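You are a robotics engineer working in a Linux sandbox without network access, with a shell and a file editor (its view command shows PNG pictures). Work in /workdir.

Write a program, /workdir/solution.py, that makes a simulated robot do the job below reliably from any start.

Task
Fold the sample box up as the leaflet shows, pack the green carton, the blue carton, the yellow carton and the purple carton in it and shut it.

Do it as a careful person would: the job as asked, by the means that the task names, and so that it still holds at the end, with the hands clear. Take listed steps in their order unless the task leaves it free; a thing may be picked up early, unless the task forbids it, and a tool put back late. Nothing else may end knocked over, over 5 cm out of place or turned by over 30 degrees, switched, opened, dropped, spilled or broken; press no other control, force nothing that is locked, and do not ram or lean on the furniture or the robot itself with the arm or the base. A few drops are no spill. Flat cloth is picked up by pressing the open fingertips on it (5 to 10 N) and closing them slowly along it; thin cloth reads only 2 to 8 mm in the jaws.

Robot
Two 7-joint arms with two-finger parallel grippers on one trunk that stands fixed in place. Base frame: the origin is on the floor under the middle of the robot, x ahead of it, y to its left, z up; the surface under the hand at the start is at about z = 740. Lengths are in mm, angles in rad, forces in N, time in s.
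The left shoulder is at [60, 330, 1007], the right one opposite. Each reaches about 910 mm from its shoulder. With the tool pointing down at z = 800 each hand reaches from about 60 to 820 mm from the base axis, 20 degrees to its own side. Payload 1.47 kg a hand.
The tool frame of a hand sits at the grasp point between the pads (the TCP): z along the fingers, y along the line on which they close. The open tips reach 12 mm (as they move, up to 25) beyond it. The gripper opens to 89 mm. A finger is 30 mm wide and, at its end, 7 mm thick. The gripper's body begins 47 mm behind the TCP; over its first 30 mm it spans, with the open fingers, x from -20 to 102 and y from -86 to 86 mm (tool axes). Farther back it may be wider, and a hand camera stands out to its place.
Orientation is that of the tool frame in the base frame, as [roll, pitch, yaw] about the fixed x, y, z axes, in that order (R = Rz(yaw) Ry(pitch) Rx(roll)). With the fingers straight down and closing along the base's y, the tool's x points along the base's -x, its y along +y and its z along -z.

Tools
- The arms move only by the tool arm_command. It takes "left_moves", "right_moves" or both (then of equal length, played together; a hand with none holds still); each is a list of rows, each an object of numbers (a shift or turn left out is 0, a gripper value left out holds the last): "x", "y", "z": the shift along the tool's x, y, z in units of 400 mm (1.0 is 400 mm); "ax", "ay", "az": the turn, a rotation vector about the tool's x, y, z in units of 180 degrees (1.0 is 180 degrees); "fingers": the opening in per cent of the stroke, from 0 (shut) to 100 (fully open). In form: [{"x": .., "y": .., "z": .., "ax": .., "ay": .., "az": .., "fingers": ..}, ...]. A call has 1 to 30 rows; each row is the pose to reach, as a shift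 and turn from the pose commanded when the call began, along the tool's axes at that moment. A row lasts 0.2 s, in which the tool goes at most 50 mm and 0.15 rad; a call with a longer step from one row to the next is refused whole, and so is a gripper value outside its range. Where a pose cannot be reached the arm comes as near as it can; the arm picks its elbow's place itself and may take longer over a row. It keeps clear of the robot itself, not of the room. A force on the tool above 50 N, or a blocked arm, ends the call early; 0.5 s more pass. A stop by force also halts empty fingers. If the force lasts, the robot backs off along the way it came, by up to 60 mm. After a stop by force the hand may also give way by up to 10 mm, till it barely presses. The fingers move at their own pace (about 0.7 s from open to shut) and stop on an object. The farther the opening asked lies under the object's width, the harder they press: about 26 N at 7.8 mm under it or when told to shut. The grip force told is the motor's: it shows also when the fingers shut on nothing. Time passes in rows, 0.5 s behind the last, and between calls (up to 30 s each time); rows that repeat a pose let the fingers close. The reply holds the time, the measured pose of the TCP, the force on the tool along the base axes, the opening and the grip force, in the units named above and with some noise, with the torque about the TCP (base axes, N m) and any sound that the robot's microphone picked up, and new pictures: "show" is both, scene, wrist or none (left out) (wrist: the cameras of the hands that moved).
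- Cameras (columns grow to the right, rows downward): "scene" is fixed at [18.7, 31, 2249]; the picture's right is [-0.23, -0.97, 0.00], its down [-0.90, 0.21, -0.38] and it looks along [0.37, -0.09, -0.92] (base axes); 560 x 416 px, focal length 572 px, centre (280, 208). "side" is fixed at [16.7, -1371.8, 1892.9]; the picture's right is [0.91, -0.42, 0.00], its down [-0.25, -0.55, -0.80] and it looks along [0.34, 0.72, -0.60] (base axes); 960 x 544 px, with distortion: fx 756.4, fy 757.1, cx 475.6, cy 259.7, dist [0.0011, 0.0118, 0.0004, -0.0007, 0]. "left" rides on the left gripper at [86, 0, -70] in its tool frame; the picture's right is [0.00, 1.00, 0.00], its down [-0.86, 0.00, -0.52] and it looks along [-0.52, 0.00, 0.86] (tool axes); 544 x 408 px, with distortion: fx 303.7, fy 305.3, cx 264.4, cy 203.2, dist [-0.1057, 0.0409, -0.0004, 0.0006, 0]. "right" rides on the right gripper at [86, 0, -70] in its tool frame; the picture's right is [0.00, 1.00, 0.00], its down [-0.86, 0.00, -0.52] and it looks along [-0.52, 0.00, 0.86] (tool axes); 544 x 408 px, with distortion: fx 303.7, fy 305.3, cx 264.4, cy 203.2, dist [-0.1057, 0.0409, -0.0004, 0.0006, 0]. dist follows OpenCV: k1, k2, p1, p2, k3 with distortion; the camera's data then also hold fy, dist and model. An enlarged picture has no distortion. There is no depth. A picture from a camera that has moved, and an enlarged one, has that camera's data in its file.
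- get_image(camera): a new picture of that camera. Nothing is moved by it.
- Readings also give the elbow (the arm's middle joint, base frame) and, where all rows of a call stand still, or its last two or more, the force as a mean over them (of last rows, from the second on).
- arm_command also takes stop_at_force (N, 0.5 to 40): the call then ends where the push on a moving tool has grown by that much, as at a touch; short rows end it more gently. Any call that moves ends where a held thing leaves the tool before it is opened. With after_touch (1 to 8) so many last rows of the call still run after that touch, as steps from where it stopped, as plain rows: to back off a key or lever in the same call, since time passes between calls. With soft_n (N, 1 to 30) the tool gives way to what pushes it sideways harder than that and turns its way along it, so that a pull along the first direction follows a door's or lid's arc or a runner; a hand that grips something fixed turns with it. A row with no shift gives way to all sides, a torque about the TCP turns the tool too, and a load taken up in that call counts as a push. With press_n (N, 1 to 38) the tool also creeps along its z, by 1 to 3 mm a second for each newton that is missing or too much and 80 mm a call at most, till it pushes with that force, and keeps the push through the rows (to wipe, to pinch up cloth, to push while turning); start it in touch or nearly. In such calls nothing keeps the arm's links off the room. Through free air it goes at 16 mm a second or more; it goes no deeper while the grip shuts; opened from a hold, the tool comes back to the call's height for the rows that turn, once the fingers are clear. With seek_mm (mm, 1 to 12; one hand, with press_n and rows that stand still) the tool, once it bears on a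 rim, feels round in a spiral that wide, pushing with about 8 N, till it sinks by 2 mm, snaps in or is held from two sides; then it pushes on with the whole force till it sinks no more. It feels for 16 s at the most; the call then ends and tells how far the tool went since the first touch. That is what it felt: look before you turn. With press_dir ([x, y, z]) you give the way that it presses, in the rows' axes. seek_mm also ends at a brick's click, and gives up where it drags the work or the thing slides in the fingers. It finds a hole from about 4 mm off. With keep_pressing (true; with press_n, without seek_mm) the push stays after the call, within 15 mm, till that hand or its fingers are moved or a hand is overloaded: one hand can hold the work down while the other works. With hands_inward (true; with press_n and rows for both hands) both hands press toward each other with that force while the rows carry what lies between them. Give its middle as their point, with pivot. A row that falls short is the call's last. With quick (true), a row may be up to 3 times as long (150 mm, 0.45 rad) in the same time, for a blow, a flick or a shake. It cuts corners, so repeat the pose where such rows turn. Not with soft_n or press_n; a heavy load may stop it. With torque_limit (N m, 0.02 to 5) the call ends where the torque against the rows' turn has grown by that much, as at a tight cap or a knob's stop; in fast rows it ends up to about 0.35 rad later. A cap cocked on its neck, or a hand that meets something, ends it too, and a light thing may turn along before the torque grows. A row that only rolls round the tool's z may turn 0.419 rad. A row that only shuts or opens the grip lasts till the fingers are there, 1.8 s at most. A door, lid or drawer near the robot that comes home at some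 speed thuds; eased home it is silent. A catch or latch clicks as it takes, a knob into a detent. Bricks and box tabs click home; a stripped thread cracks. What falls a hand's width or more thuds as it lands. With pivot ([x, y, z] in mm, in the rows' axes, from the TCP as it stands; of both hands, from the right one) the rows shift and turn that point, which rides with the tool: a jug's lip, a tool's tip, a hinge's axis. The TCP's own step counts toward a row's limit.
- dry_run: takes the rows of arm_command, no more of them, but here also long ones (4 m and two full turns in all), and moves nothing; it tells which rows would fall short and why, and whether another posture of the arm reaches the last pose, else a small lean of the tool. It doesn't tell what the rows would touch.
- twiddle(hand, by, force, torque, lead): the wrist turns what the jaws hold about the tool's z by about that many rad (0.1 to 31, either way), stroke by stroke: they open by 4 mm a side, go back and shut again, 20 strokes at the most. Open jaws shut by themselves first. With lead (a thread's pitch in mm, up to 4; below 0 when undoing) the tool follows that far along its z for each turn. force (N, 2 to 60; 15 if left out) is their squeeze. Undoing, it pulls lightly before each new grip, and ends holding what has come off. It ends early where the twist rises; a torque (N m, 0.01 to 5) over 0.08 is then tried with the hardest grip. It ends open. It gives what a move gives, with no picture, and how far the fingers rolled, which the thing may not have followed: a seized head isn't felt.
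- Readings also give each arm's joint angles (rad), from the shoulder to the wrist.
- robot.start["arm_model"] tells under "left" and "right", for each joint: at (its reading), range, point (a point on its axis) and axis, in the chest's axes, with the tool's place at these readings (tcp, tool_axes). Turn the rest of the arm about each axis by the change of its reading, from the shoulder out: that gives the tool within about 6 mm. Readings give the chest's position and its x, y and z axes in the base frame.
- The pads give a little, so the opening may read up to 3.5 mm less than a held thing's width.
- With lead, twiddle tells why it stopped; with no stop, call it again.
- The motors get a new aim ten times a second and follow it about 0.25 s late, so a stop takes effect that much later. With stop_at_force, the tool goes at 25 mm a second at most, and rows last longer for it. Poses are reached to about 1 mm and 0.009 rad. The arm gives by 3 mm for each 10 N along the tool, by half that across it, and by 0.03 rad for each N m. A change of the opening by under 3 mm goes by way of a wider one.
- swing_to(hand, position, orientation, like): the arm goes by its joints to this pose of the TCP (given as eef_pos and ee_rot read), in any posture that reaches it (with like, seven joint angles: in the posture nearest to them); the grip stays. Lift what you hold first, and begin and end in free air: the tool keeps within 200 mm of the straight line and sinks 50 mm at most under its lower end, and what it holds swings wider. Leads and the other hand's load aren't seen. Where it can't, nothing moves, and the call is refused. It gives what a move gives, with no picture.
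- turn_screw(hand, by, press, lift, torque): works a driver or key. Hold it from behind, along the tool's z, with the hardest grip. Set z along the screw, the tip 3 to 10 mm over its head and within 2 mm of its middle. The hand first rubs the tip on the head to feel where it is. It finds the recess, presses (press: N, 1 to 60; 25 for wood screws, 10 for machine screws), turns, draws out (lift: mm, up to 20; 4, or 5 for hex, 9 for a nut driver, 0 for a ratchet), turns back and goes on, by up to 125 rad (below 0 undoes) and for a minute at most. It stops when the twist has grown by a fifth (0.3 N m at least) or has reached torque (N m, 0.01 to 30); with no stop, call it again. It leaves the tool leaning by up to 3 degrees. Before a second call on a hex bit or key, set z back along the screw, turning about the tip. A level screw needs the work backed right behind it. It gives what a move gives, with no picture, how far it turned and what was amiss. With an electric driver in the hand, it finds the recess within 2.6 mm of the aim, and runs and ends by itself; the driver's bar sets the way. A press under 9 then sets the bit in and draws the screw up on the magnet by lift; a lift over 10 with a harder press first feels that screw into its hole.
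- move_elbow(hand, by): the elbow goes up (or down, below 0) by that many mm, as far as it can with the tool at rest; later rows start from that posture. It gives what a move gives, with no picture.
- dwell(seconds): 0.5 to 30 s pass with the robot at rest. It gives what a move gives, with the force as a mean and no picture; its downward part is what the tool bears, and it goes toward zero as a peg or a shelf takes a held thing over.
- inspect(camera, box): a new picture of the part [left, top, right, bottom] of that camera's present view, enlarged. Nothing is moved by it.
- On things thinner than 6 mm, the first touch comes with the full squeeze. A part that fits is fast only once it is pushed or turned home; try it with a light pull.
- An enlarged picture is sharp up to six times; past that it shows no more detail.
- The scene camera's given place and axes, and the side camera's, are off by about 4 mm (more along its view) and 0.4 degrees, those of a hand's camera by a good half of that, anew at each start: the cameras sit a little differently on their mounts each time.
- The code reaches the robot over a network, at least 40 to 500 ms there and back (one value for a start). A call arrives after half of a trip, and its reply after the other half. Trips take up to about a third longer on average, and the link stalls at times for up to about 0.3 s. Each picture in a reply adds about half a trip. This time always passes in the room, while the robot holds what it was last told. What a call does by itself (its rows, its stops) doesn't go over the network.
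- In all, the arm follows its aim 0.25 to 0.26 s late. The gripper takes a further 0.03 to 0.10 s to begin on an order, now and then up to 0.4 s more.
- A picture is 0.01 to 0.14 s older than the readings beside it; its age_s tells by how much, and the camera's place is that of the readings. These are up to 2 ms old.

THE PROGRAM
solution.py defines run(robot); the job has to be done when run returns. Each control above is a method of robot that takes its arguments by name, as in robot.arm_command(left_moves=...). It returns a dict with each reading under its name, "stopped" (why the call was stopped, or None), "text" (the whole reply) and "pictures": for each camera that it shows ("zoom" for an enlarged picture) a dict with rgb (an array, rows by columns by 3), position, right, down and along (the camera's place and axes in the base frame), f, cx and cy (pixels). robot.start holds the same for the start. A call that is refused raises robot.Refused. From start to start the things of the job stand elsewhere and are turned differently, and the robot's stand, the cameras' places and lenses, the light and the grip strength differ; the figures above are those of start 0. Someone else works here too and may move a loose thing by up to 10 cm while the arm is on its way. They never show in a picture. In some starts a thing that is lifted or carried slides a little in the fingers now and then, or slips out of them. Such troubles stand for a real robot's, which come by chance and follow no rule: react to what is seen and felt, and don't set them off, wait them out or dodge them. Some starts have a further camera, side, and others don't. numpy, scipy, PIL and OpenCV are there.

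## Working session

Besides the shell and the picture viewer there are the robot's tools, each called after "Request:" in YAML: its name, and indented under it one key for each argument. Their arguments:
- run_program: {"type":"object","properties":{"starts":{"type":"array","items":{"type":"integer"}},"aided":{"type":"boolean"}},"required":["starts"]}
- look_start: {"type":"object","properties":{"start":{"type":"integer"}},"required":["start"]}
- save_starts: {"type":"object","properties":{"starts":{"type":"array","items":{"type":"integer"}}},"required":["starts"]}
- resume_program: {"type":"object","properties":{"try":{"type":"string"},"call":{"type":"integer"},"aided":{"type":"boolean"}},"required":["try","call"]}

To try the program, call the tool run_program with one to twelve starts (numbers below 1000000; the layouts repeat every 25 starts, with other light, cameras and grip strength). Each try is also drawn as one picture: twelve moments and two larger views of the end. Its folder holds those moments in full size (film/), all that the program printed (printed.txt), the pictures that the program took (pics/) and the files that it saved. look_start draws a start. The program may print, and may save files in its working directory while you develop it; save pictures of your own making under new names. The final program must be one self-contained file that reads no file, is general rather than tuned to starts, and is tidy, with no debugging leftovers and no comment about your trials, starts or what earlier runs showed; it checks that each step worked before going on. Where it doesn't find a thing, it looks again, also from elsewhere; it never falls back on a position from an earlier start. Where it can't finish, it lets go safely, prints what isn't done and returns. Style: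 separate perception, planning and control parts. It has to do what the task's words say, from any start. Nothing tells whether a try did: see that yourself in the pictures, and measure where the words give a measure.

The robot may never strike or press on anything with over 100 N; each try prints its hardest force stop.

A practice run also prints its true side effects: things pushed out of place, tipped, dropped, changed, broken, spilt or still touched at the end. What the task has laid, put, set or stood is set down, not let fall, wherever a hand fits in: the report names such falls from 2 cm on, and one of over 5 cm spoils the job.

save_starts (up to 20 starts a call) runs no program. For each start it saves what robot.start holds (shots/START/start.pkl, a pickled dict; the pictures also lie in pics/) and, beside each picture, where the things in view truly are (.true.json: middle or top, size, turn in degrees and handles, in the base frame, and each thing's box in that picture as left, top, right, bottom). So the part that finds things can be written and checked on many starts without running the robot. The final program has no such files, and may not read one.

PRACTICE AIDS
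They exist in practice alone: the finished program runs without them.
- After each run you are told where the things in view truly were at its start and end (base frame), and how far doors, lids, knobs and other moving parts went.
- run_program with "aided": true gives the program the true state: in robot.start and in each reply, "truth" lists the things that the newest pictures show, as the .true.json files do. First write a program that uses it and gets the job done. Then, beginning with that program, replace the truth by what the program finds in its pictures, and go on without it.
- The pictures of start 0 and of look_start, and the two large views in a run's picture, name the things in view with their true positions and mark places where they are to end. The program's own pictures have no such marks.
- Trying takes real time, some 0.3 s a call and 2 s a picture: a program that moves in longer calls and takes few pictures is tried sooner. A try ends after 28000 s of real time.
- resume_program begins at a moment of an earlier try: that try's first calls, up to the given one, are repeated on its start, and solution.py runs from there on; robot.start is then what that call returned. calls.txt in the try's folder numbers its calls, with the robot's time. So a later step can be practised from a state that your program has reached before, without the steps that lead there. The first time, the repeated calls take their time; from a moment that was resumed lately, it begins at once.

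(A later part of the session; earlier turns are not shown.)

```bash
cd /workdir; cat dev/p3_see.py
```

```text
# =============================================================================
# Perception
# =============================================================================
# Colours are log(R/G) and log(B/G), taken against the bench mat in the same picture.

CARD_TINT = vec(0.19, -0.32)
CARTON_TINTS = {"green": vec(-0.25, -0.6), "blue": vec(-0.31, 0.29),
                "yellow": vec(0.13, -0.65), "purple": vec(0.33, 0.4)}


def ramp(values, low, high):
    return np.clip((values - low) / (high - low), 0, 1).astype(np.float32)


def grid(xs, ys, z=TABLE_Z):
    x, y = np.meshgrid(xs, ys, indexing="ij")
    return np.stack([x, y, np.full(x.shape, z)], -1)


def sample(image, uv):
    uv = uv.astype(np.float32)
    return cv2.remap(image, uv[..., 0], uv[..., 1], cv2.INTER_LINEAR)


class View:
    """One undistorted picture, the place of its camera, and what its pixels look like.
    The solids in hidden are parts of the robot; what they cover is left out."""

    MARGIN = 24

    def __init__(self, camera, picture, mount, hidden):
        self.camera, self.mount = camera, mount
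        self.position = vec(picture["position"])
        self.axes = np.column_stack([picture[k] for k in ("right", "down", "along")])
        self.focal = vec(picture["f"], picture.get("fy", picture["f"]))
        self.centre = vec(picture["cx"], picture["cy"]) + self.MARGIN
        self.shape = tuple(n + 2 * self.MARGIN for n in picture["rgb"].shape[:2])
        logs = np.log(self._undistorted(picture) + 12)
        colour = np.dstack([logs[..., 0] - logs[..., 1], logs[..., 2] - logs[..., 1], logs.max(2)])
        colour -= self._mat_colour(colour)
        self.tint, self.light = colour[..., :2], colour[..., 2]
        ahead = [s for s in hidden if ((s - self.position) @ self.axes[:, 2]).min() > 10]
        free = 1 - cv2.dilate(self.silhouette(ahead), np.ones((11, 11), np.uint8))
        self.clear = ramp(self.light, -1.3, -1.0) * free
        self.warmth = (self.tint @ CARD_TINT / (CARD_TINT @ CARD_TINT)).astype(np.float32) * self.clear
        aside = self.tint @ unit((CARD_TINT[1], -CARD_TINT[0]))
        plain = ramp(np.abs(aside), 0.2, 0.12) * self.clear
        self.card = ramp(self.warmth, 0.45, 0.7) * plain
        self.mat = ramp(np.abs(self.warmth), 0.32, 0.2) * plain * ramp(self.light, 0.35, 0.25)
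        unlike = np.maximum(np.linalg.norm(self.tint, axis=2) - 0.06, self.light - 0.1)
        self.thing = 4 * ramp(unlike, 0, 1) * ramp(self.light, -2.0, -1.6) * free

    def _undistorted(self, picture):
        lenses = [np.array([[self.focal[0], 0, c[0]], [0, self.focal[1], c[1]], [0, 0, 1]])
                  for c in (self.centre - self.MARGIN, self.centre)]
        maps = cv2.initUndistortRectifyMap(lenses[0], vec(picture.get("dist", np.zeros(5))), None, lenses[1],
                                           self.shape[::-1], cv2.CV_32FC1)
        return cv2.remap(picture["rgb"].astype(np.float32), *maps, cv2.INTER_LINEAR)

    def _mat_colour(self, colour):
        """The commonest cool colour on the bench in front of the robot."""
        seen = sample(colour, self.pixels(grid(np.arange(400, 700, 6), np.arange(-360, 340, 6)))).reshape(-1, 3)
        for pixels in (seen, colour[::4, ::4].reshape(-1, 3)):
            cool = pixels[(pixels[:, 2] > 4.3) & (pixels[:, 1] - pixels[:, 0] > -0.05)]
            if len(cool) > 100:
                return np.median(cool, axis=0)
        return np.zeros(3, np.float32)

    def coloured(self, name):
        """How much each pixel looks like the print on this carton."""
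        tint = CARTON_TINTS[name]
        along, aside = (self.tint @ v / (tint @ tint) for v in (tint, vec(tint[1], -tint[0])))
        slack = 0.16 if name == "yellow" else 0.35
        return ramp(along, 0.55, 0.75) * ramp(np.abs(aside) / np.maximum(along, 0.1), slack + 0.1, slack) * self.clear

    def pixels(self, points, mount=None):
        """Where points of the base frame show. A mount is the camera's error: a shift and a turn."""
        mount = self.mount if mount is None else mount
        local = ((points - self.position) @ self.axes - mount[:3]) @ Rotation.from_rotvec(mount[3:]).as_matrix()
        return self.centre + self.focal * local[..., :2] / np.maximum(local[..., 2:], 1.0)

    def silhouette(self, solids):
        mask = np.zeros(self.shape, np.uint8)
        for solid in solids:
            hull = cv2.convexHull(np.clip(self.pixels(solid), -2000, 2000).astype(np.float32))
            cv2.fillConvexPoly(mask, np.round(hull * 16).astype(np.int32), 1, shift=4)
        return mask


class Contour:
    """Points on the silhouette of some solids, each matched to an edge against the mat."""

    def __init__(self, view, solids, shown, inside, reach):
        self.view, mask, first, found = view, view.silhouette(solids), 0, []
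        for solid, used in zip(solids, shown):
            uv = view.pixels(solid)
            hull = cv2.convexHull(uv.astype(np.float32), returnPoints=False).ravel() if used else []
            for i, j in zip(hull, np.roll(hull, -1)):
                way = uv[j] - uv[i]
                count = min(int(np.linalg.norm(way) / 4), 150)
                for t in (np.arange(count) + 0.5) / count if count else ():
                    found.append((first + i, first + j, t, *unit((way[1], -way[0]))))
            first += len(solid)
        found = np.array(found + [(0, 0, 0, 0, 0)])
        self.ends, self.share, self.normal = found[:, :2].astype(int), found[:, 2:3], found[:, 3:]
        self.edge = view.pixels(self.points(np.vstack(solids)))
        outside = self.edge[:, None] + self.normal[:, None] * vec(2.5, 5)[:, None]
        self._keep(~sample(mask, outside).any(1) & (sample(view.clear, outside) > 0.5).all(1))
        self.expected = len(self.edge)
        if self.expected:
            self._match(inside, reach)

    def _keep(self, kept):
        self.ends, self.share, self.normal, self.edge = (a[kept] for a in
                                                         (self.ends, self.share, self.normal, self.edge))

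    def _match(self, inside, reach):
        offsets = np.arange(-reach - 4, reach + 4.1, 0.5)
        line = self.edge[:, None] + self.normal[:, None] * offsets[:, None]
        profile, mat = sample(inside, line), sample(self.view.mat, line)
        level, mat = cv2.blur(profile, (3, 1)), cv2.blur(mat, (3, 1))
        steps = (np.minimum(level[:, :-12], 1) - level[:, 12:]) * (mat[:, 12:] > 0.6)
        sharpness = profile[:, 4:-8] - profile[:, 8:-4]
        best = np.argmax((steps > 0.55) * (sharpness + 1 - np.abs(offsets[6:-6]) / (2 * reach + 8)), axis=1)
        rows = np.arange(len(best))
        high, low = level[rows, best], level[rows, best + 12]
        window = profile[rows[:, None], best[:, None] + np.arange(2, 11)]
        filled = np.clip((window - low[:, None]) / np.maximum(high - low, 0.1)[:, None], -0.1, 1.1)
        self.edge = self.edge + self.normal * (offsets[best + 2] - 0.25 + 0.5 * filled.sum(1))[:, None]
        self._keep(steps[rows, best] > 0.55)

    def points(self, corners):
        return corners[self.ends[:, 0]] * (1 - self.share) + corners[self.ends[:, 1]] * self.share

    def misses(self, corners, mount=None):
        """How far, in pixels, each point lies outside its edge."""
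        return ((self.view.pixels(self.points(corners), mount) - self.edge) * self.normal).sum(1)


class OutlineFit:
    """Fits shape(values), a list of solids, to the pictures; spreads say how far from 0 each value
    is likely to be. mounts(values, view) may also vary the cameras. support counts the contour
    points that agree in the end, share is their part of all that should show."""

    def __init__(self, views, insides, shape, spreads, shown=None, reaches=(14, 6, 3), mounts=None):
        self.shape, self.spreads, self.mounts = shape, spreads, mounts
        self.values = np.zeros(len(spreads))
        for reach in reaches:
            solids = shape(self.values)
            for view in views if mounts else ():
                view.mount = mounts(self.values, view)
            self.contours = [Contour(view, solids, shown or [True] * len(solids), inside, reach)
                             for view, inside in zip(views, insides)]
            result = least_squares(self._cost, self.values, x_scale=spreads, max_nfev=12,
                                   args=(max(0.6, reach / 4),))
            self.values = result.x
        self.doubt = np.sqrt(np.diag(np.linalg.inv(result.jac.T @ result.jac)))
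        self.support = int((np.abs(self._misses(self.values)) < 1.5).sum())
        self.share = self.support / max(1, sum(c.expected for c in self.contours))

    def _misses(self, values):
        corners = np.vstack(self.shape(values))
        return np.concatenate([c.misses(corners, self.mounts and self.mounts(values, c.view))
                               for c in self.contours])

    def _cost(self, values, scale):
        m = self._misses(values)
        return np.r_[np.sign(m) * scale * np.sqrt(np.log1p((m / scale) ** 2)), values / self.spreads]


class Plan:
    """A map of a part of the bench, seen from above."""

    def __init__(self, low, high, cell, z=TABLE_Z):
        self.xs, self.ys = (np.arange(a, b, cell) for a, b in zip(low, high))
        self.cell, self.points = cell, grid(self.xs, self.ys, z)

    def gather(self, views, images):
        """What the images show at each cell, as a mean over the views that see it."""
        places = [view.pixels(self.points) for view in views]
        clear = np.array([sample(view.clear, uv) for view, uv in zip(views, places)]) > 0.9
        total = (np.array([sample(image, uv) for image, uv in zip(images, places)]) * clear).sum(0)
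        return (total / np.maximum(clear.sum(0), 1)).astype(np.float32)

    def cells(self, points):
        """Column and row of the cell under each point."""
        return (np.asarray(points)[..., 1::-1] - (self.ys[0], self.xs[0])) / self.cell

    def footprint(self, solids):
        mask = np.zeros(self.points.shape[:2], np.uint8)
        for solid in solids:
            cv2.fillConvexPoly(mask, cv2.convexHull(np.round(16 * self.cells(solid)).astype(np.int32)), 1, shift=4)
        return mask

    def grown(self, mask, margin):
        size = 2 * round(margin / self.cell) + 1
        return cv2.dilate(mask, cv2.getStructuringElement(cv2.MORPH_ELLIPSE, (size, size)))

    def search(self, evidence, solids_at, yaws):
        """The frame at which the footprint of solids_at(frame) covers most evidence, and its mean."""
        half = math.ceil(np.linalg.norm(np.vstack(solids_at(Frame(0, 0, 0)))[:, :2], axis=1).max() / self.cell)
        around = Plan([-half * self.cell] * 2, [(half + 0.5) * self.cell] * 2, self.cell)
        padded = cv2.copyMakeBorder(evidence, half, half, half, half, cv2.BORDER_CONSTANT)
        best = (-np.inf, None)
        for yaw in yaws:
            stamp = around.footprint(solids_at(Frame(0, 0, yaw))).astype(np.float32)
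            _, score, _, (j, i) = cv2.minMaxLoc(cv2.matchTemplate(padded, stamp / stamp.sum(), cv2.TM_CCORR))
            if score > best[0]:
                best = score, Frame(self.xs[i], self.ys[j], yaw)
        return best[::-1]


class Bench:
    """The mat, bounded by its light border; where it is bare, and where the leaflet stands."""

    def __init__(self, views):
        self.plan = plan = Plan((160, -700), (1000, 700), 2.0)
        looks = np.dstack([plan.gather(views, [getattr(view, k) for view in views]) for k in ("light", "warmth")])
        self.front = self._border(plan.xs, looks[:, np.abs(plan.ys) < 320], plan.xs < 520, 1)
        across = looks[(plan.xs > self.front + 30) & (plan.xs < self.front + 380)].transpose(1, 0, 2)
        self.left = self._border(plan.ys, across, plan.ys > 200, -1)
        self.right = self._border(plan.ys, across, plan.ys < -200, 1)
        self.mat = cv2.blur(plan.gather(views, [view.mat for view in views]), (3, 3)) > 0.4
        self.account_for([])

    def account_for(self, solids):
        """What isn't mat or one of these loose things is taken to stand there for good."""
        x, y = self.plan.points[..., 0], self.plan.points[..., 1]
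        inset = np.minimum.reduce([x - self.front, y - self.right, self.left - y])
        taken = (inset > 16) & ~self.mat & (self.plan.grown(self.plan.footprint(solids), 14) == 0)
        taken = cv2.morphologyEx(taken.astype(np.uint8), cv2.MORPH_CLOSE, np.ones((3, 3), np.uint8))
        self.bare = (inset > 6) & (cv2.morphologyEx(taken, cv2.MORPH_OPEN, np.ones((4, 4), np.uint8)) == 0)
        self.tall = cv2.morphologyEx(taken, cv2.MORPH_OPEN, np.ones((25, 55), np.uint8))
        self.back = x[(self.tall > 0) & (np.abs(y) < 200) & (x > self.front + 250)].min(initial=x.max())

    @staticmethod
    def _border(places, looks, allowed, inward):
        light, warmth = np.median(looks, axis=1).T
        ridge = np.convolve(light, np.ones(3) / 3, "same") - np.maximum(np.roll(light, 6), np.roll(light, -6))
        ridge[~allowed | (np.abs(np.roll(warmth, -7 * inward)) > 0.13) | (light == 0)] = 0
        if ridge.max() < 0.04:
            raise Setback("the edge of the bench was not found")
        near = (np.abs(places - places[ridge.argmax()]) < 7) * np.maximum(ridge, 0)
        return float(places @ near / near.sum()) - 6 * inward

    def is_tall(self, points):
        return bool(sample(self.tall, self.plan.cells(points)[None]).any())


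class BoxSighting:
    """The box's frame and folds as fitted to some pictures. loose gives the folds that may differ,
    and by about how much; parts names the panels to go by."""

    def __init__(self, views, frame, folds, loose, parts=PANELS):
        def state(v):
            return frame.moved(*v[:3]), {**folds, **{n: folds.get(n, 0) + d for n, d in zip(loose, v[3:])}}

        self.fit = OutlineFit(views, [view.warmth for view in views], lambda v: list(box_solids(*state(v)).values()),
                              vec(15, 15, 5, *loose.values()), [n in parts for n in PANELS])
        self.frame, self.folds = state(self.fit.values)
        solids = [s for n, s in box_solids(self.frame, self.folds).items() if n in parts]
        masks = [view.silhouette(solids) > 0 for view in views]
        card, mat = (sum(getattr(view, k)[mask].sum() for view, mask in zip(views, masks)) for k in ("card", "mat"))
        self.stray = mat / (card + mat + 1)
        self.sure = self.fit.support > 30 and self.fit.share > 0.45 and self.fit.doubt[:2].max() < 1.5


def search_box(views, folds, yaws):
    plan = Plan((200, -520), (880, 520), 4.0)
    evidence = plan.gather(views, [view.card - view.mat for view in views])
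    frame, score = plan.search(evidence, lambda f: list(box_solids(f, folds).values()), yaws)
    return frame if score > 0.4 else None


def likeliest_folds(views, frame, options):
    """Of several states of the box, the one whose silhouette covers most card and least mat.
    Of states that the pictures can't tell apart, the earliest is taken."""
    solids = [box_solids(frame, folds).values() for folds in options]
    scores = np.array([sum((view.card - view.mat)[view.silhouette(s) > 0].sum() for view in views) for s in solids])
    return options[int(np.argmax(scores > scores.max() - 25))]


def calibrate_cameras(views, frame):
    """Each hand camera's mounting error, from pictures of the flat blank taken from several sides."""
    fit = OutlineFit(views, [view.warmth for view in views], lambda v: list(box_solids(frame.moved(*v[:3]), {}).values()),
                     vec(10, 10, 3, *[2, 2, 3, 0.005, 0.005, 0.005] * 2), reaches=(10, 4, 3),
                     mounts=lambda v, view: v[3:9] if view.camera == "left" else v[9:])
    return {"left": fit.values[3:9], "right": fit.values[9:]} if fit.share > 0.6 else None


def fit_carton(views, frame):
    """The frame of a carton that lies near this one, or None if its outline isn't there."""
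    fit = OutlineFit(views, [view.thing for view in views], lambda v: [carton_solid(frame.moved(*v))],
                     vec(5, 5, 8), reaches=(10, 4, 2))
    return frame.moved(*fit.values) if fit.share > 0.5 and fit.doubt[:2].max() < 1.5 else None


def find_carton(views, name, bench):
    """The frame of a carton, its Y along the long side, or None."""
    plan = Plan((bench.front - 20, bench.right - 70), (bench.front + 540, bench.left + 20), 3.0, TABLE_Z + 14)
    colours = [view.coloured(name) for view in views]
    _, amount, _, (j, i) = cv2.minMaxLoc(cv2.GaussianBlur(plan.gather(views, colours), (0, 0), 7))
    if amount < 0.04:
        return None
    near = vec(plan.xs[i], plan.ys[j])
    plan = Plan(near - 75, near + 75, 1.5, TABLE_Z + 12)
    evidence = [np.maximum(own, np.minimum(view.thing, 1) * (1 - view.card)) - view.mat - 0.5 * view.card * (1 - own)
                - 2 * sum(view.coloured(other) for other in CARTON_TINTS if other != name)
                for view, own in zip(views, colours)]
    frame, score = plan.search(plan.gather(views, evidence), lambda f: [carton_solid(f)], range(0, 180, 4))
    return (score > 0.1 and fit_carton(views, frame)) or (frame if score > 0.4 else None)


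def carton_shows(view, name, frame):
    """Whether this carton's print, and little card or mat, shows where the carton should be."""
    mask = view.silhouette([carton_solid(frame)[4:]]) > 0
    seen = view.clear[mask].sum() + 1
    own = view.coloured(name)
    return own[mask].sum() / seen > 0.08 and ((view.card * (1 - own))[mask].sum() + view.mat[mask].sum()) / seen < 0.5
```

```bash
cd /workdir; cat dev/p4_plan.py; cat dev/p6_job.py
```

```text
# =============================================================================
# Planning
# =============================================================================

SHOULDERS = {hand: vec(60, -330 * s, 1007) for hand, s in SIGN.items()}
CAMERA = vec(86, 0, -70)
WRIST = 247.0
ROBOT_PLATE_X = 165.0
BLANK_RADIUS = 222.0
SLOTS = {"green": (-47, 27), "blue": (-47, -19), "yellow": (47, 27), "purple": (47, -19)}
FLAT_EDGES = [((-141.6, 30), (141.6, 30)), ((0, -133.7), (0, 229.2)), ((-141.6, -35), (141.6, -35)),
              ((-129, 158), (129, 158)), ((-59, -136.7), (-59, 229.2)), ((59, -136.7), (59, 229.2))]
WALL_EDGES = [((-108, 10), (108, 10))]


def wrist_offset(hand, pose):
    return pose.p - WRIST * pose.R[:, 2] - SHOULDERS[hand]


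def heading(hand, pose):
    """How far the camera is turned from pointing away from the shoulder; the wrist ends near 175."""
    return wrap(azimuth(pose.R[:, 0]) - azimuth(wrist_offset(hand, pose)))


def reaches(hand, pose):
    return np.linalg.norm(wrist_offset(hand, pose)) < 703 and abs(heading(hand, pose)) < 150


def gaze(target, distance, tilt, roll=0.0, turn=0.0, width=STROKE):
    """A pose that looks at a point, the fingers tilted forward, rolled to the left and turned."""
    axes = rot_z(turn) @ rot(X, roll) @ leaning(-X, tilt, X)
    return Pose(vec(target) - axes @ (distance * vec(-sind(22), 0, cosd(22)) + CAMERA), axes, width)


def rest_pose(hand):
    return Pose((520, -330 * SIGN[hand], TABLE_Z + 200), leaning(X, 0, X), STROKE)


def work_frame(bench):
    """Where the box is folded: lid away from the robot, the front edge just over the bench's."""
    return Frame(bench.front + np.interp(bench.front, (250, 400), (121, 85)), -20, -90)


def centred(middle, yaw):
    return Frame(*(middle[:2] - (rot_z(yaw) @ MIDDLE)[:2]), yaw)


def frames_between(stops):
    frames = [stops[0]]
    for a, b in zip(stops, stops[1:]):
        start, end, turn = a.to_base(MIDDLE), b.to_base(MIDDLE), wrap(b.yaw - a.yaw)
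        count = math.ceil(max(np.linalg.norm(end - start) / 20, abs(turn) / 5, 1))
        frames += [centred(start + (end - start) * k / count, a.yaw + turn * k / count) for k in range(1, count + 1)]
    return frames


class Drag:
    """One slide of the box, squeezed between a pad of each hand at two opposite edges."""

    SLANT = 55

    def __init__(self, frame, goal, pivot, edges):
        ends = sorted((vec(*end, 0) for end in edges), key=lambda end: frame.to_base(end)[1])
        way = unit(ends[1] - ends[0])
        self.grips = {"right": (ends[0], -way), "left": (ends[1], way)}
        self.camera = np.cross(way, Z)
        self.slant = wrap(azimuth(frame.R @ way) - 90)
        turn = wrap(goal.yaw - frame.yaw)
        part = np.clip(turn, min(0, -self.SLANT - self.slant), max(0, self.SLANT - self.slant))
        self.left_to_turn = abs(turn - part)
        stops = [centred(pivot, frame.yaw), centred(pivot, frame.yaw + part)] if abs(turn) > 12 else []
        self.frames = frames_between([frame, *stops] + [goal] * (not self.left_to_turn))

    def pose(self, hand, frame, gap, height):
        end, out = self.grips[hand]
        return frame.tip(end + out * gap + Z * height, leaning(out, 6, self.camera), 40, out)

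    def feasible(self):
        return abs(self.slant) < self.SLANT + 5 and all(
            reaches(hand, self.pose(hand, frame, 12, 0)) for hand in HANDS for frame in self.frames)

    def swept(self, folds):
        solids = [solid for frame in self.frames for solid in box_solids(frame, folds).values()]
        for frame, gap in [(frame, 0) for frame in self.frames] + [(self.frames[0], 12), (self.frames[-1], 12)]:
            solids += [frame.to_base(end + out * (gap + 6) + cuboid((-16, -16, 0), (16, 16, 0)))
                       for end, out in self.grips.values()]
        return solids


def plan_drags(frame, goal, bench, edges):
    """The slides that bring the box to the goal; it is turned where it clears plate and leaflet."""
    pivot = vec(min(max(bench.front + 150, ROBOT_PLATE_X + BLANK_RADIUS), bench.back - BLANK_RADIUS), goal.y)
    drags = []
    while not drags or drags[-1].left_to_turn:
        options = [drag for drag in (Drag(frame, goal, pivot, e) for e in edges) if drag.feasible()]
        if not options or len(drags) > 4:
            raise Trouble("the box lies where the hands can't slide it")
        drags.append(min(options, key=lambda drag: round(drag.left_to_turn, 3)))
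        frame = drags[-1].frames[-1]
    return drags


def working_zone(bench, goal, swept):
    """The part of the bench that the box and the fingers pass over."""
    room = [goal.to_base(cuboid((-203, -115, 0), (203, 115, 0))), goal.to_base(cuboid((-165, -160, 0), (165, 250, 0)))]
    return bench.plan.grown(bench.plan.footprint(swept + room), 8)


class Grip:
    """A way to hold a carton from above: by its ends or its sides, the wrist leaning to gain reach."""

    def __init__(self, hand, turn, lean):
        camera = rot_z(turn) @ X
        self.hand, self.axes = hand, leaning(camera, lean, camera)
        self.span = CARTON[1] if turn % 180 == 0 else CARTON[0]

    def pose(self, carton, height, gap):
        return carton.tip((0, 0, 7 + height), self.axes, self.span).opened(self.span + gap)

    def fits(self, carton, obstacles, bench):
        pose = self.pose(carton, 0, 0)
        tips = [pose.p + pose.R @ (x, s * (self.span / 2 + y), 12) for x in (-15, 0, 15) for y in (6, 20) for s in (-1, 1)]
        hulls = [cv2.convexHull(solid[:, :2].astype(np.float32)) for solid in obstacles]
        body = [pose.p + pose.R @ (x, y, 0) for x, y in ((55, -20), (55, 20), (-15, -50), (-15, 50), (20, -50), (20, 50))]
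        return (reaches(self.hand, self.pose(carton, 60, 0)) and not bench.is_tall(body + tips)
                and all(cv2.pointPolygonTest(hull, (p[0], p[1]), True) < -3 for hull in hulls for p in tips))


def carton_grips(carton, obstacles, bench, turns=(0, 180, 90, 270)):
    """The grips that fit a carton as it lies, best first."""
    hands = HANDS if carton.y > -20 else HANDS[::-1]
    grips = [Grip(hand, turn, lean) for hand in hands for lean in (0, -6, 6, -12, 12) for turn in turns]
    return [grip for grip in grips if grip.fits(carton, obstacles, bench)]


def slot_frame(box, name, grip=None):
    """Where a carton goes in the box, turned so that the hand's camera faces the lid."""
    frame = Frame(*box.to_base((*SLOTS[name], 0))[:2], box.yaw + 90)
    return frame.moved(0, 0, 180) if grip and grip.axes[0, 0] < 0 else frame


def plan_parking(carton, others, obstacles, bench, zone):
    """A grip and the nearest free place outside the zone from which the carton can be packed."""
    plan = bench.plan
    free = (bench.bare & (zone == 0) & (plan.grown(plan.footprint(others), 32) == 0)).astype(np.uint8)
    places = []
    for yaw, room in ((0, (56, 86)), (90, (86, 56))):
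        fitting = cv2.erode(free, np.ones([int(n / plan.cell) for n in room], np.uint8), borderValue=0)
        places += [Frame(x, y, yaw) for x, y, _ in plan.points[::5, ::5][fitting[::5, ::5] > 0]]
    places.sort(key=lambda place: math.hypot(place.x - carton.x, place.y - carton.y))
    grips = carton_grips(carton, others + obstacles, bench)
    for place in places if grips else ():
        for grip, frame in itertools.product(grips, (place, place.moved(0, 0, 180))):
            if grip.fits(frame, others + obstacles, bench) and any(
                    Grip(hand, turn, 0).fits(place, others, bench) for hand in HANDS for turn in (0, 180)):
                return grip, frame
    raise Trouble("there is no way to put a carton aside")


def lid_point(along, under, opening):
    """Y and Z of a point that far from the lid's hinge and under it, the lid open by that angle."""
    return vec(59 - along * cosd(opening) - under * sind(opening), 36.6 + along * sind(opening) - under * cosd(opening))


def lid_edge(folds):
    """Y and Z of the lid's free edge."""
    return Frame(0, 0, 0).from_base(box_solids(Frame(0, 0, 0), folds)["lid"][1])[1:]

# =============================================================================
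# The job
# =============================================================================

SURVEYS = [[(430, 170, 17), (660, 170, 32)], [(340, 260, 12), (560, 280, 25)], [(520, 130, 20), (730, 240, 35)]]
LID_PARTS = ("lid", "flap", "left wing", "right wing")
FRONT_LOCKED = {"front": 89, "top": 92, "inner": 86}
FRONT_STATES = [FRONT_LOCKED] + [{"front": a, "top": 0.8 * a, "inner": 0.2 * a} for a in range(70, -1, -10)]
LID_STATES = [{"back": a, "lid": b} for a, b in ((87, 92), (85, 75), (75, 70), (62, 58), (52, 50), (45, 38), (38, 28), (28, 28),
                                                 (20, 27), (14, 26), (12, 20), (10, 15), (6, 10), (3, 5), (0, 0))]
LID_LOOSE = {"back": 6, "lid": 8}


class Job:
    """What is known of the scene, and the steps. A step returns whether it is seen to be done."""

    def __init__(self, robot):
        self.hands = Folder(robot)
        self.mounts = {hand: np.zeros(6) for hand in HANDS}
        self.overview, self.bench, self.box, self.lost = [], None, None, False
        self.folds, self.cartons, self.packed = {}, {}, []

    def steps(self):
        return [("find the box and the cartons", self.take_stock),
                ("lay the blank out at the front of the bench", self.lay_out),
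                *[(f"fold the {h} side up", partial(self.fold_side, h)) for h in HANDS[::-1]],
                *[(f"fold the {h} ears in", partial(self.fold_ears, h)) for h in HANDS],
                ("roll the front wall into its slots", self.fold_front),
                ("fold the back wall up", self.fold_back),
                ("fold the flap", self.fold_flap),
                *[(f"fold the {h} wing", partial(self.fold_wing, h)) for h in HANDS[::-1]],
                *[(f"pack the {name} carton", partial(self.pack, name)) for name in SLOTS],
                ("shut the lid", self.shut)]

    def attempt(self, step, tries=5):
        reason = "it was not seen to work"
        for count in range(tries):
            try:
                if self.lost:
                    self.find_box_again(count)
                if step(count):
                    return
            except Setback as setback:
                reason = str(setback)
                self.hands.back_off()
        raise Trouble(reason)

    # ---- looking ----

    def picture(self, hand):
        reply = self.hands.take(self.hands.robot.get_image(camera=hand))
        return View(hand, reply["pictures"][hand], self.mounts[hand], self.hands.solids(hand))

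    def survey(self, count):
        views = []
        for x, y, tilt in SURVEYS[count % len(SURVEYS)]:
            self.hands.travel({h: gaze((x, -SIGN[h] * y, TABLE_Z), 520, tilt) for h in HANDS}, 175)
            views += [self.picture(hand) for hand in HANDS]
        return views

    def locate_box(self, views, yaws):
        frame = search_box(views, self.folds, yaws)
        seen = frame and BoxSighting(views, frame, self.folds, LID_LOOSE if self.folds.get("back") else {})
        if not (seen and seen.sure):
            raise Setback("the box was not found")
        self.box, self.folds, self.lost = seen.frame, seen.folds, False

    def find_box_again(self, count):
        self.hands.retire(*HANDS)
        self.locate_box(self.survey(count - 1), self.box.yaw + np.arange(-45, 46, 3))

    def find_carton_again(self, name):
        views = []
        for count in range(len(SURVEYS)):
            views += self.survey(count)
            found = find_carton(views, name, self.bench)
            if found:
                return found
        raise Trouble(f"the {name} carton was not found")

    def sight(self, hand, states=({},), loose=None, parts=PANELS, ahead=47, roll=15):
        """Look at the box with one hand and bring its frame and folds up to date. Returns the picture."""
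        if OTHER[hand] not in self.hands.holds and not self.hands.load:
            self.hands.retire(OTHER[hand])
        target, views = self.box.to_base((0, ahead, 0)), []
        tilt = np.interp(target[0], (350, 550), (10, 22))
        for pose in (gaze(target, 360, tilt, SIGN[hand] * roll), gaze(target, 420, tilt + 10, SIGN[hand] * (roll + 8))):
            self.hands.travel({hand: pose}, self.clearance())
            views.append(self.picture(hand))
            folds = likeliest_folds(views, self.box, [{**self.folds, **state} for state in states])
            seen = BoxSighting(views, self.box, folds, loose or {}, parts)
            if seen.sure:
                self.box, self.folds = seen.frame, seen.folds
                return views[-1]
        self.lost = True
        raise Setback("the box is not where it was")

    def clearance(self):
        return max(90, np.vstack(list(self.box_solids()))[:, 2].max() - TABLE_Z + 25)

    def box_solids(self):
        return box_solids(self.box, self.folds).values()

    def other_cartons(self, name):
        return [carton_solid(frame) for other, frame in self.cartons.items() if other != name]

    def standing_panels(self):
        return [solid for solid in self.box_solids() if solid[:, 2].max() > TABLE_Z + 7]

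    # ---- getting ready ----

    def take_stock(self, count):
        for hand in HANDS * 2 if count == 0 else ():
            ready = Pose((380, -330 * SIGN[hand], 1100), leaning(-X, 17, X))
            if abs(heading(hand, self.hands.pose(hand))) > 30 or np.linalg.norm(self.hands.pose(hand).p - ready.p) > 20:
                self.hands.swing(hand, ready)
        self.overview = self.overview[-4:] + self.survey(count)
        self.bench = Bench(self.overview)
        self.locate_box(self.overview, range(-180, 180, 3))
        self.cartons = {name: find_carton(self.overview, name, self.bench) for name in SLOTS}
        if None in self.cartons.values():
            return False
        self.bench.account_for([*self.box_solids(), *self.other_cartons(None)])
        return True

    def lay_out(self, count):
        self.align()
        views = []
        for hand in HANDS:
            self.hands.retire(OTHER[hand])
            s, target = SIGN[hand], self.box.to_base(MIDDLE)
            for distance, tilt, roll, turn in ((420, 17, 0, 0), (370, 5, 0, 80), (310, 8, 20, -45)):
                self.hands.travel({hand: gaze(target, distance + 20 * count, tilt, s * roll, s * turn)})
                views.append(self.picture(hand))
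        mounts = calibrate_cameras(views, self.box)
        if not mounts:
            self.sight("right")
            return False
        self.mounts = mounts
        self.box = BoxSighting(views, self.box, {}, {}).frame
        return True

    def align(self):
        """Slide the box to where it is folded, unless it is there; cartons in the way are put aside."""
        goal = work_frame(self.bench)
        slack = (25, 25, 10) if self.folds.get("front", 0) > 80 else (6.5, 25, 4)
        for _ in range(8):
            off = np.abs((self.box.x - goal.x - 1.5, self.box.y - goal.y, wrap(self.box.yaw - goal.yaw)))
            edges = WALL_EDGES if self.folds.get("right side", 0) > 60 else FLAT_EDGES
            drags = [] if (off < slack).all() else plan_drags(self.box, goal, self.bench, edges)
            zone = working_zone(self.bench, goal, [solid for drag in drags for solid in drag.swept(self.folds)])
            in_the_way = [name for name, frame in self.cartons.items() if name not in self.packed
                          and (self.bench.plan.footprint([carton_solid(frame)]) & zone).any()]
            for name in in_the_way:
                self.park(name, zone)
            if not drags:
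                return
            if not in_the_way:
                self.hands.retire(*HANDS)
                self.lost = True
                self.hands.slide(drags[0])
                self.box, self.lost = drags[0].frames[-1], False
            self.sight("left" if self.box.y > goal.y + 1 else "right")
        raise Trouble("the box could not be brought to the front of the bench")

    # ---- folding ----

    def hold_floor(self, hand, at, axes, force, **how):
        """Hold the floor down with one hand, and see with the other where the box has come to lie."""
        self.align()
        if not self.hands.holds_at(hand, at):
            self.hands.retire(OTHER[hand])
            self.hands.hold(hand, Hold(self.box, at, axes), force)
            self.sight(OTHER[hand], **how)

    def hold_tray(self, hand, y):
        self.hold_floor(hand, (35 * SIGN[hand], y), leaning(SIGN[hand] * X, 22, Y), 24)

    def hold_lid(self, hand, force):
        at = (52 * SIGN[hand], 137)
        if self.hands.holds_at(hand, at):
            self.hands.bear(hand, force)
        else:
            self.hands.hold(hand, Hold(self.box, at, leaning(SIGN[hand] * X, 12, SIGN[hand] * X)), force)
        self.folds.update(back=0, lid=0)

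    def fold_up(self, hand, panel, hinge, length, radius, angle):
        out, flat = SIGN[hand] * X, self.folds.get(panel, 0) < 17
        if flat:
            self.hands.pry(hand, self.box, hinge, out, length, Y)
        self.hands.fold_over(hand, self.box, hinge, out, radius, Y, angle, 6, not flat)

    def fold_side(self, hand, count):
        side, ears = f"{hand} side", [f"{hand} back ear", f"{hand} front ear"]
        self.hold_tray(OTHER[hand], 0)
        self.fold_up(hand, side, (106.5 * SIGN[hand], 0), 35.1, 29, 176)
        states = [{side: a, **dict.fromkeys(ears, -42 if a > 60 else 0)} for a in range(94, -1, -6)]
        self.sight(hand, states, {side: 5, **dict.fromkeys(ears, 15)})
        return self.folds[side] > 86

    def fold_ears(self, hand, count):
        ears = {f"{hand} back ear": 1, f"{hand} front ear": -1}
        self.hold_tray(OTHER[hand], 0 if hand == "left" else 20)
        for ear, end in ears.items():
            if self.folds[ear] < 75:
                self.hands.fold_ear(hand, self.box, end)
        states = [dict(zip(ears, angles)) for angles in itertools.product((91, 30, 0, -42), repeat=2)]
        self.sight(hand, states, {f"{hand} side": 4})
        return all(self.folds[ear] > 75 for ear in ears)

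    def fold_front(self, count):
        hands = self.hands
        self.hold_tray("left", 20)
        if self.folds.get("front", 0) < 30:
            hands.raise_front(self.box)
            self.sight("right", FRONT_STATES[1:], {"front": 8, "top": 15})
            if self.folds["front"] < 30:
                return False
        clicks = hands.clicks
        hands.bear("left", 36)
        if hands.roll_front(self.box):
            for _ in range(2):
                hands.seat_front(self.box)
                if hands.clicks > clicks:
                    break
        self.sight("right", FRONT_STATES, {"front": 5})
        return self.folds["front"] > 80

    def fold_back(self, count):
        hands, lid = self.hands, {"states": LID_STATES[4:], "loose": LID_LOOSE}
        self.hold_floor("left", (-30, -22), leaning(-X, 12, -X), 30, **lid)
        if lid_edge(self.folds)[1] < 60:
            hands.pry_lid(self.box)
            self.sight("right", **lid)
            if lid_edge(self.folds)[1] < 60:
                return False
        if not hands.raise_back(self.box, lid_edge(self.folds)):
            hands.move({"right": hands.aim["right"].opened(60)})
            hands.move({"right": hands.aim["right"].at_least(190)})
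            self.sight("right", **lid)
            return False
        self.hold_lid("left", 14)
        hands.crease_flap(self.box)
        self.folds["flap"] = 52
        return True

    def sight_lid(self, hand, panel, angles):
        self.sight(hand, [{panel: a} for a in angles], {panel: 6}, LID_PARTS, 140, 12)

    def fold_flap(self, count):
        self.hold_lid("left", 31)
        if count:
            self.hands.fold_over("right", self.box, (35, 202.1), Y, 22, X, 118 + 10 * count, 1, True)
        self.sight_lid("right", "flap", range(92, 0, -8))
        return self.folds["flap"] > 35

    def fold_wing(self, hand, count):
        wing = f"{hand} wing"
        ready = self.hands.holds_at(OTHER[hand], (-52 * SIGN[hand], 137))
        self.hold_lid(OTHER[hand], 31)
        if not ready:
            self.hands.release(hand)
            self.sight_lid(hand, wing, [self.folds.get(wing, 0)])
        self.fold_up(hand, wing, (102 * SIGN[hand], 155), 27, 22, 167 + 4 * count)
        self.sight_lid(hand, wing, range(96, -1, -6))
        return self.folds[wing] > 86

    # ---- packing ----

    def floor_under(self, carton):
        return CARD * (np.abs(self.box.from_base(carton.origin))[:2] < (105, 57)).all()

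    def take_up(self, name, plan):
        """Hover over a carton, see how it lies now and pick it up. plan(carton) gives the grip and
        the place to take it to, and these are returned."""
        for _ in range(4):
            carton = self.cartons[name]
            grip, place = plan(carton)
            self.hands.retire(OTHER[grip.hand])
            self.hands.travel({grip.hand: grip.pose(carton, 80, 18)}, self.clearance())
            view = self.picture(grip.hand)
            seen = (carton_shows(view, name, carton) and fit_carton([view], carton)) or find_carton([view], name, self.bench)
            near = seen and math.hypot(seen.x - carton.x, seen.y - carton.y) < 12 and abs(wrap(seen.yaw - carton.yaw, 180)) < 12
            seen = seen or self.find_carton_again(name)
            self.cartons[name] = Frame(seen.x, seen.y, carton.yaw + wrap(seen.yaw - carton.yaw, 180))
            if near:
                self.hands.pick(grip, self.cartons[name], self.floor_under(seen))
                return grip, place
        raise Setback(f"the {name} carton is not where it was")

    def park(self, name, zone):
        grip, place = self.take_up(name, lambda carton: plan_parking(
            carton, self.other_cartons(name), self.standing_panels(), self.bench, zone))
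        self.hands.carry(grip, place)
        if not self.hands.put(grip, place, 0, 18):
            raise Setback("the place for a carton is not free")
        self.cartons[name] = place

    def packing_plan(self, name, carton):
        grips = carton_grips(carton, self.other_cartons(name) + self.standing_panels(), self.bench, (0, 180))
        return (grips[0], None) if grips else None

    def pack(self, name, count):
        hands = self.hands
        if hands.holds or self.folds["back"] == 0:
            hands.retire(*HANDS)
            self.sight("right", LID_STATES[4:-1], LID_LOOSE)
        if not self.packed:
            self.align()
        if not self.packing_plan(name, self.cartons[name]):
            self.park(name, working_zone(self.bench, self.box, []))
        grip, _ = self.take_up(name, lambda carton: self.packing_plan(name, carton) or self.give_way(name))
        across = self.box.from_base(self.cartons[name].origin)[0]
        slot = slot_frame(self.box, name, grip)
        hands.carry(grip, Frame(*self.box.to_base((math.copysign(210, across), 0, 0))[:2], slot.yaw))
        self.picture(grip.hand)
        if (across > 0) == (grip.hand == "right"):
            self.sight(OTHER[grip.hand], loose=LID_LOOSE)
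            hands.retire(OTHER[grip.hand])
        slot = slot_frame(self.box, name, grip)
        hands.carry(grip, slot)
        if not hands.put(grip, slot, CARD, 6):
            raise Setback(f"the {name} carton does not go into its place")
        self.cartons[name] = slot
        if not carton_shows(self.sight(grip.hand, loose=LID_LOOSE, ahead=20, roll=8), name, slot_frame(self.box, name)):
            return False
        self.packed.append(name)
        return True

    @staticmethod
    def give_way(name):
        raise Setback(f"the {name} carton can't be taken by its ends")

    def shut(self, count):
        if count:
            self.sight("right", LID_STATES, LID_LOOSE)
        self.hands.retire(*HANDS)
        closer = Closer(self.hands, self.box)
        closer.swing_over(lid_edge(self.folds))
        closer.back_up()
        closer.tuck()
        self.folds.update(LID_STATES[0])
        self.hands.retire("left")
        self.sight("right", LID_STATES, {"lid": 5, "back": 1}, ahead=10, roll=45)
        self.hands.retire(*HANDS)
        return self.folds["back"] + self.folds["lid"] > 174


def run(robot):
    job = Job(robot)
    steps = job.steps()
    for index, (what, step) in enumerate(steps):
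        try:
            job.attempt(step)
        except (Trouble, robot.Refused) as trouble:
            print(f"Could not {what}: {trouble}.")
            print("Not done: " + "; ".join(text for text, _ in steps[index:]) + ".")
            with contextlib.suppress(Trouble, robot.Refused):
                job.hands.back_off()
            return
    print("The box is folded, packed and shut.")
```

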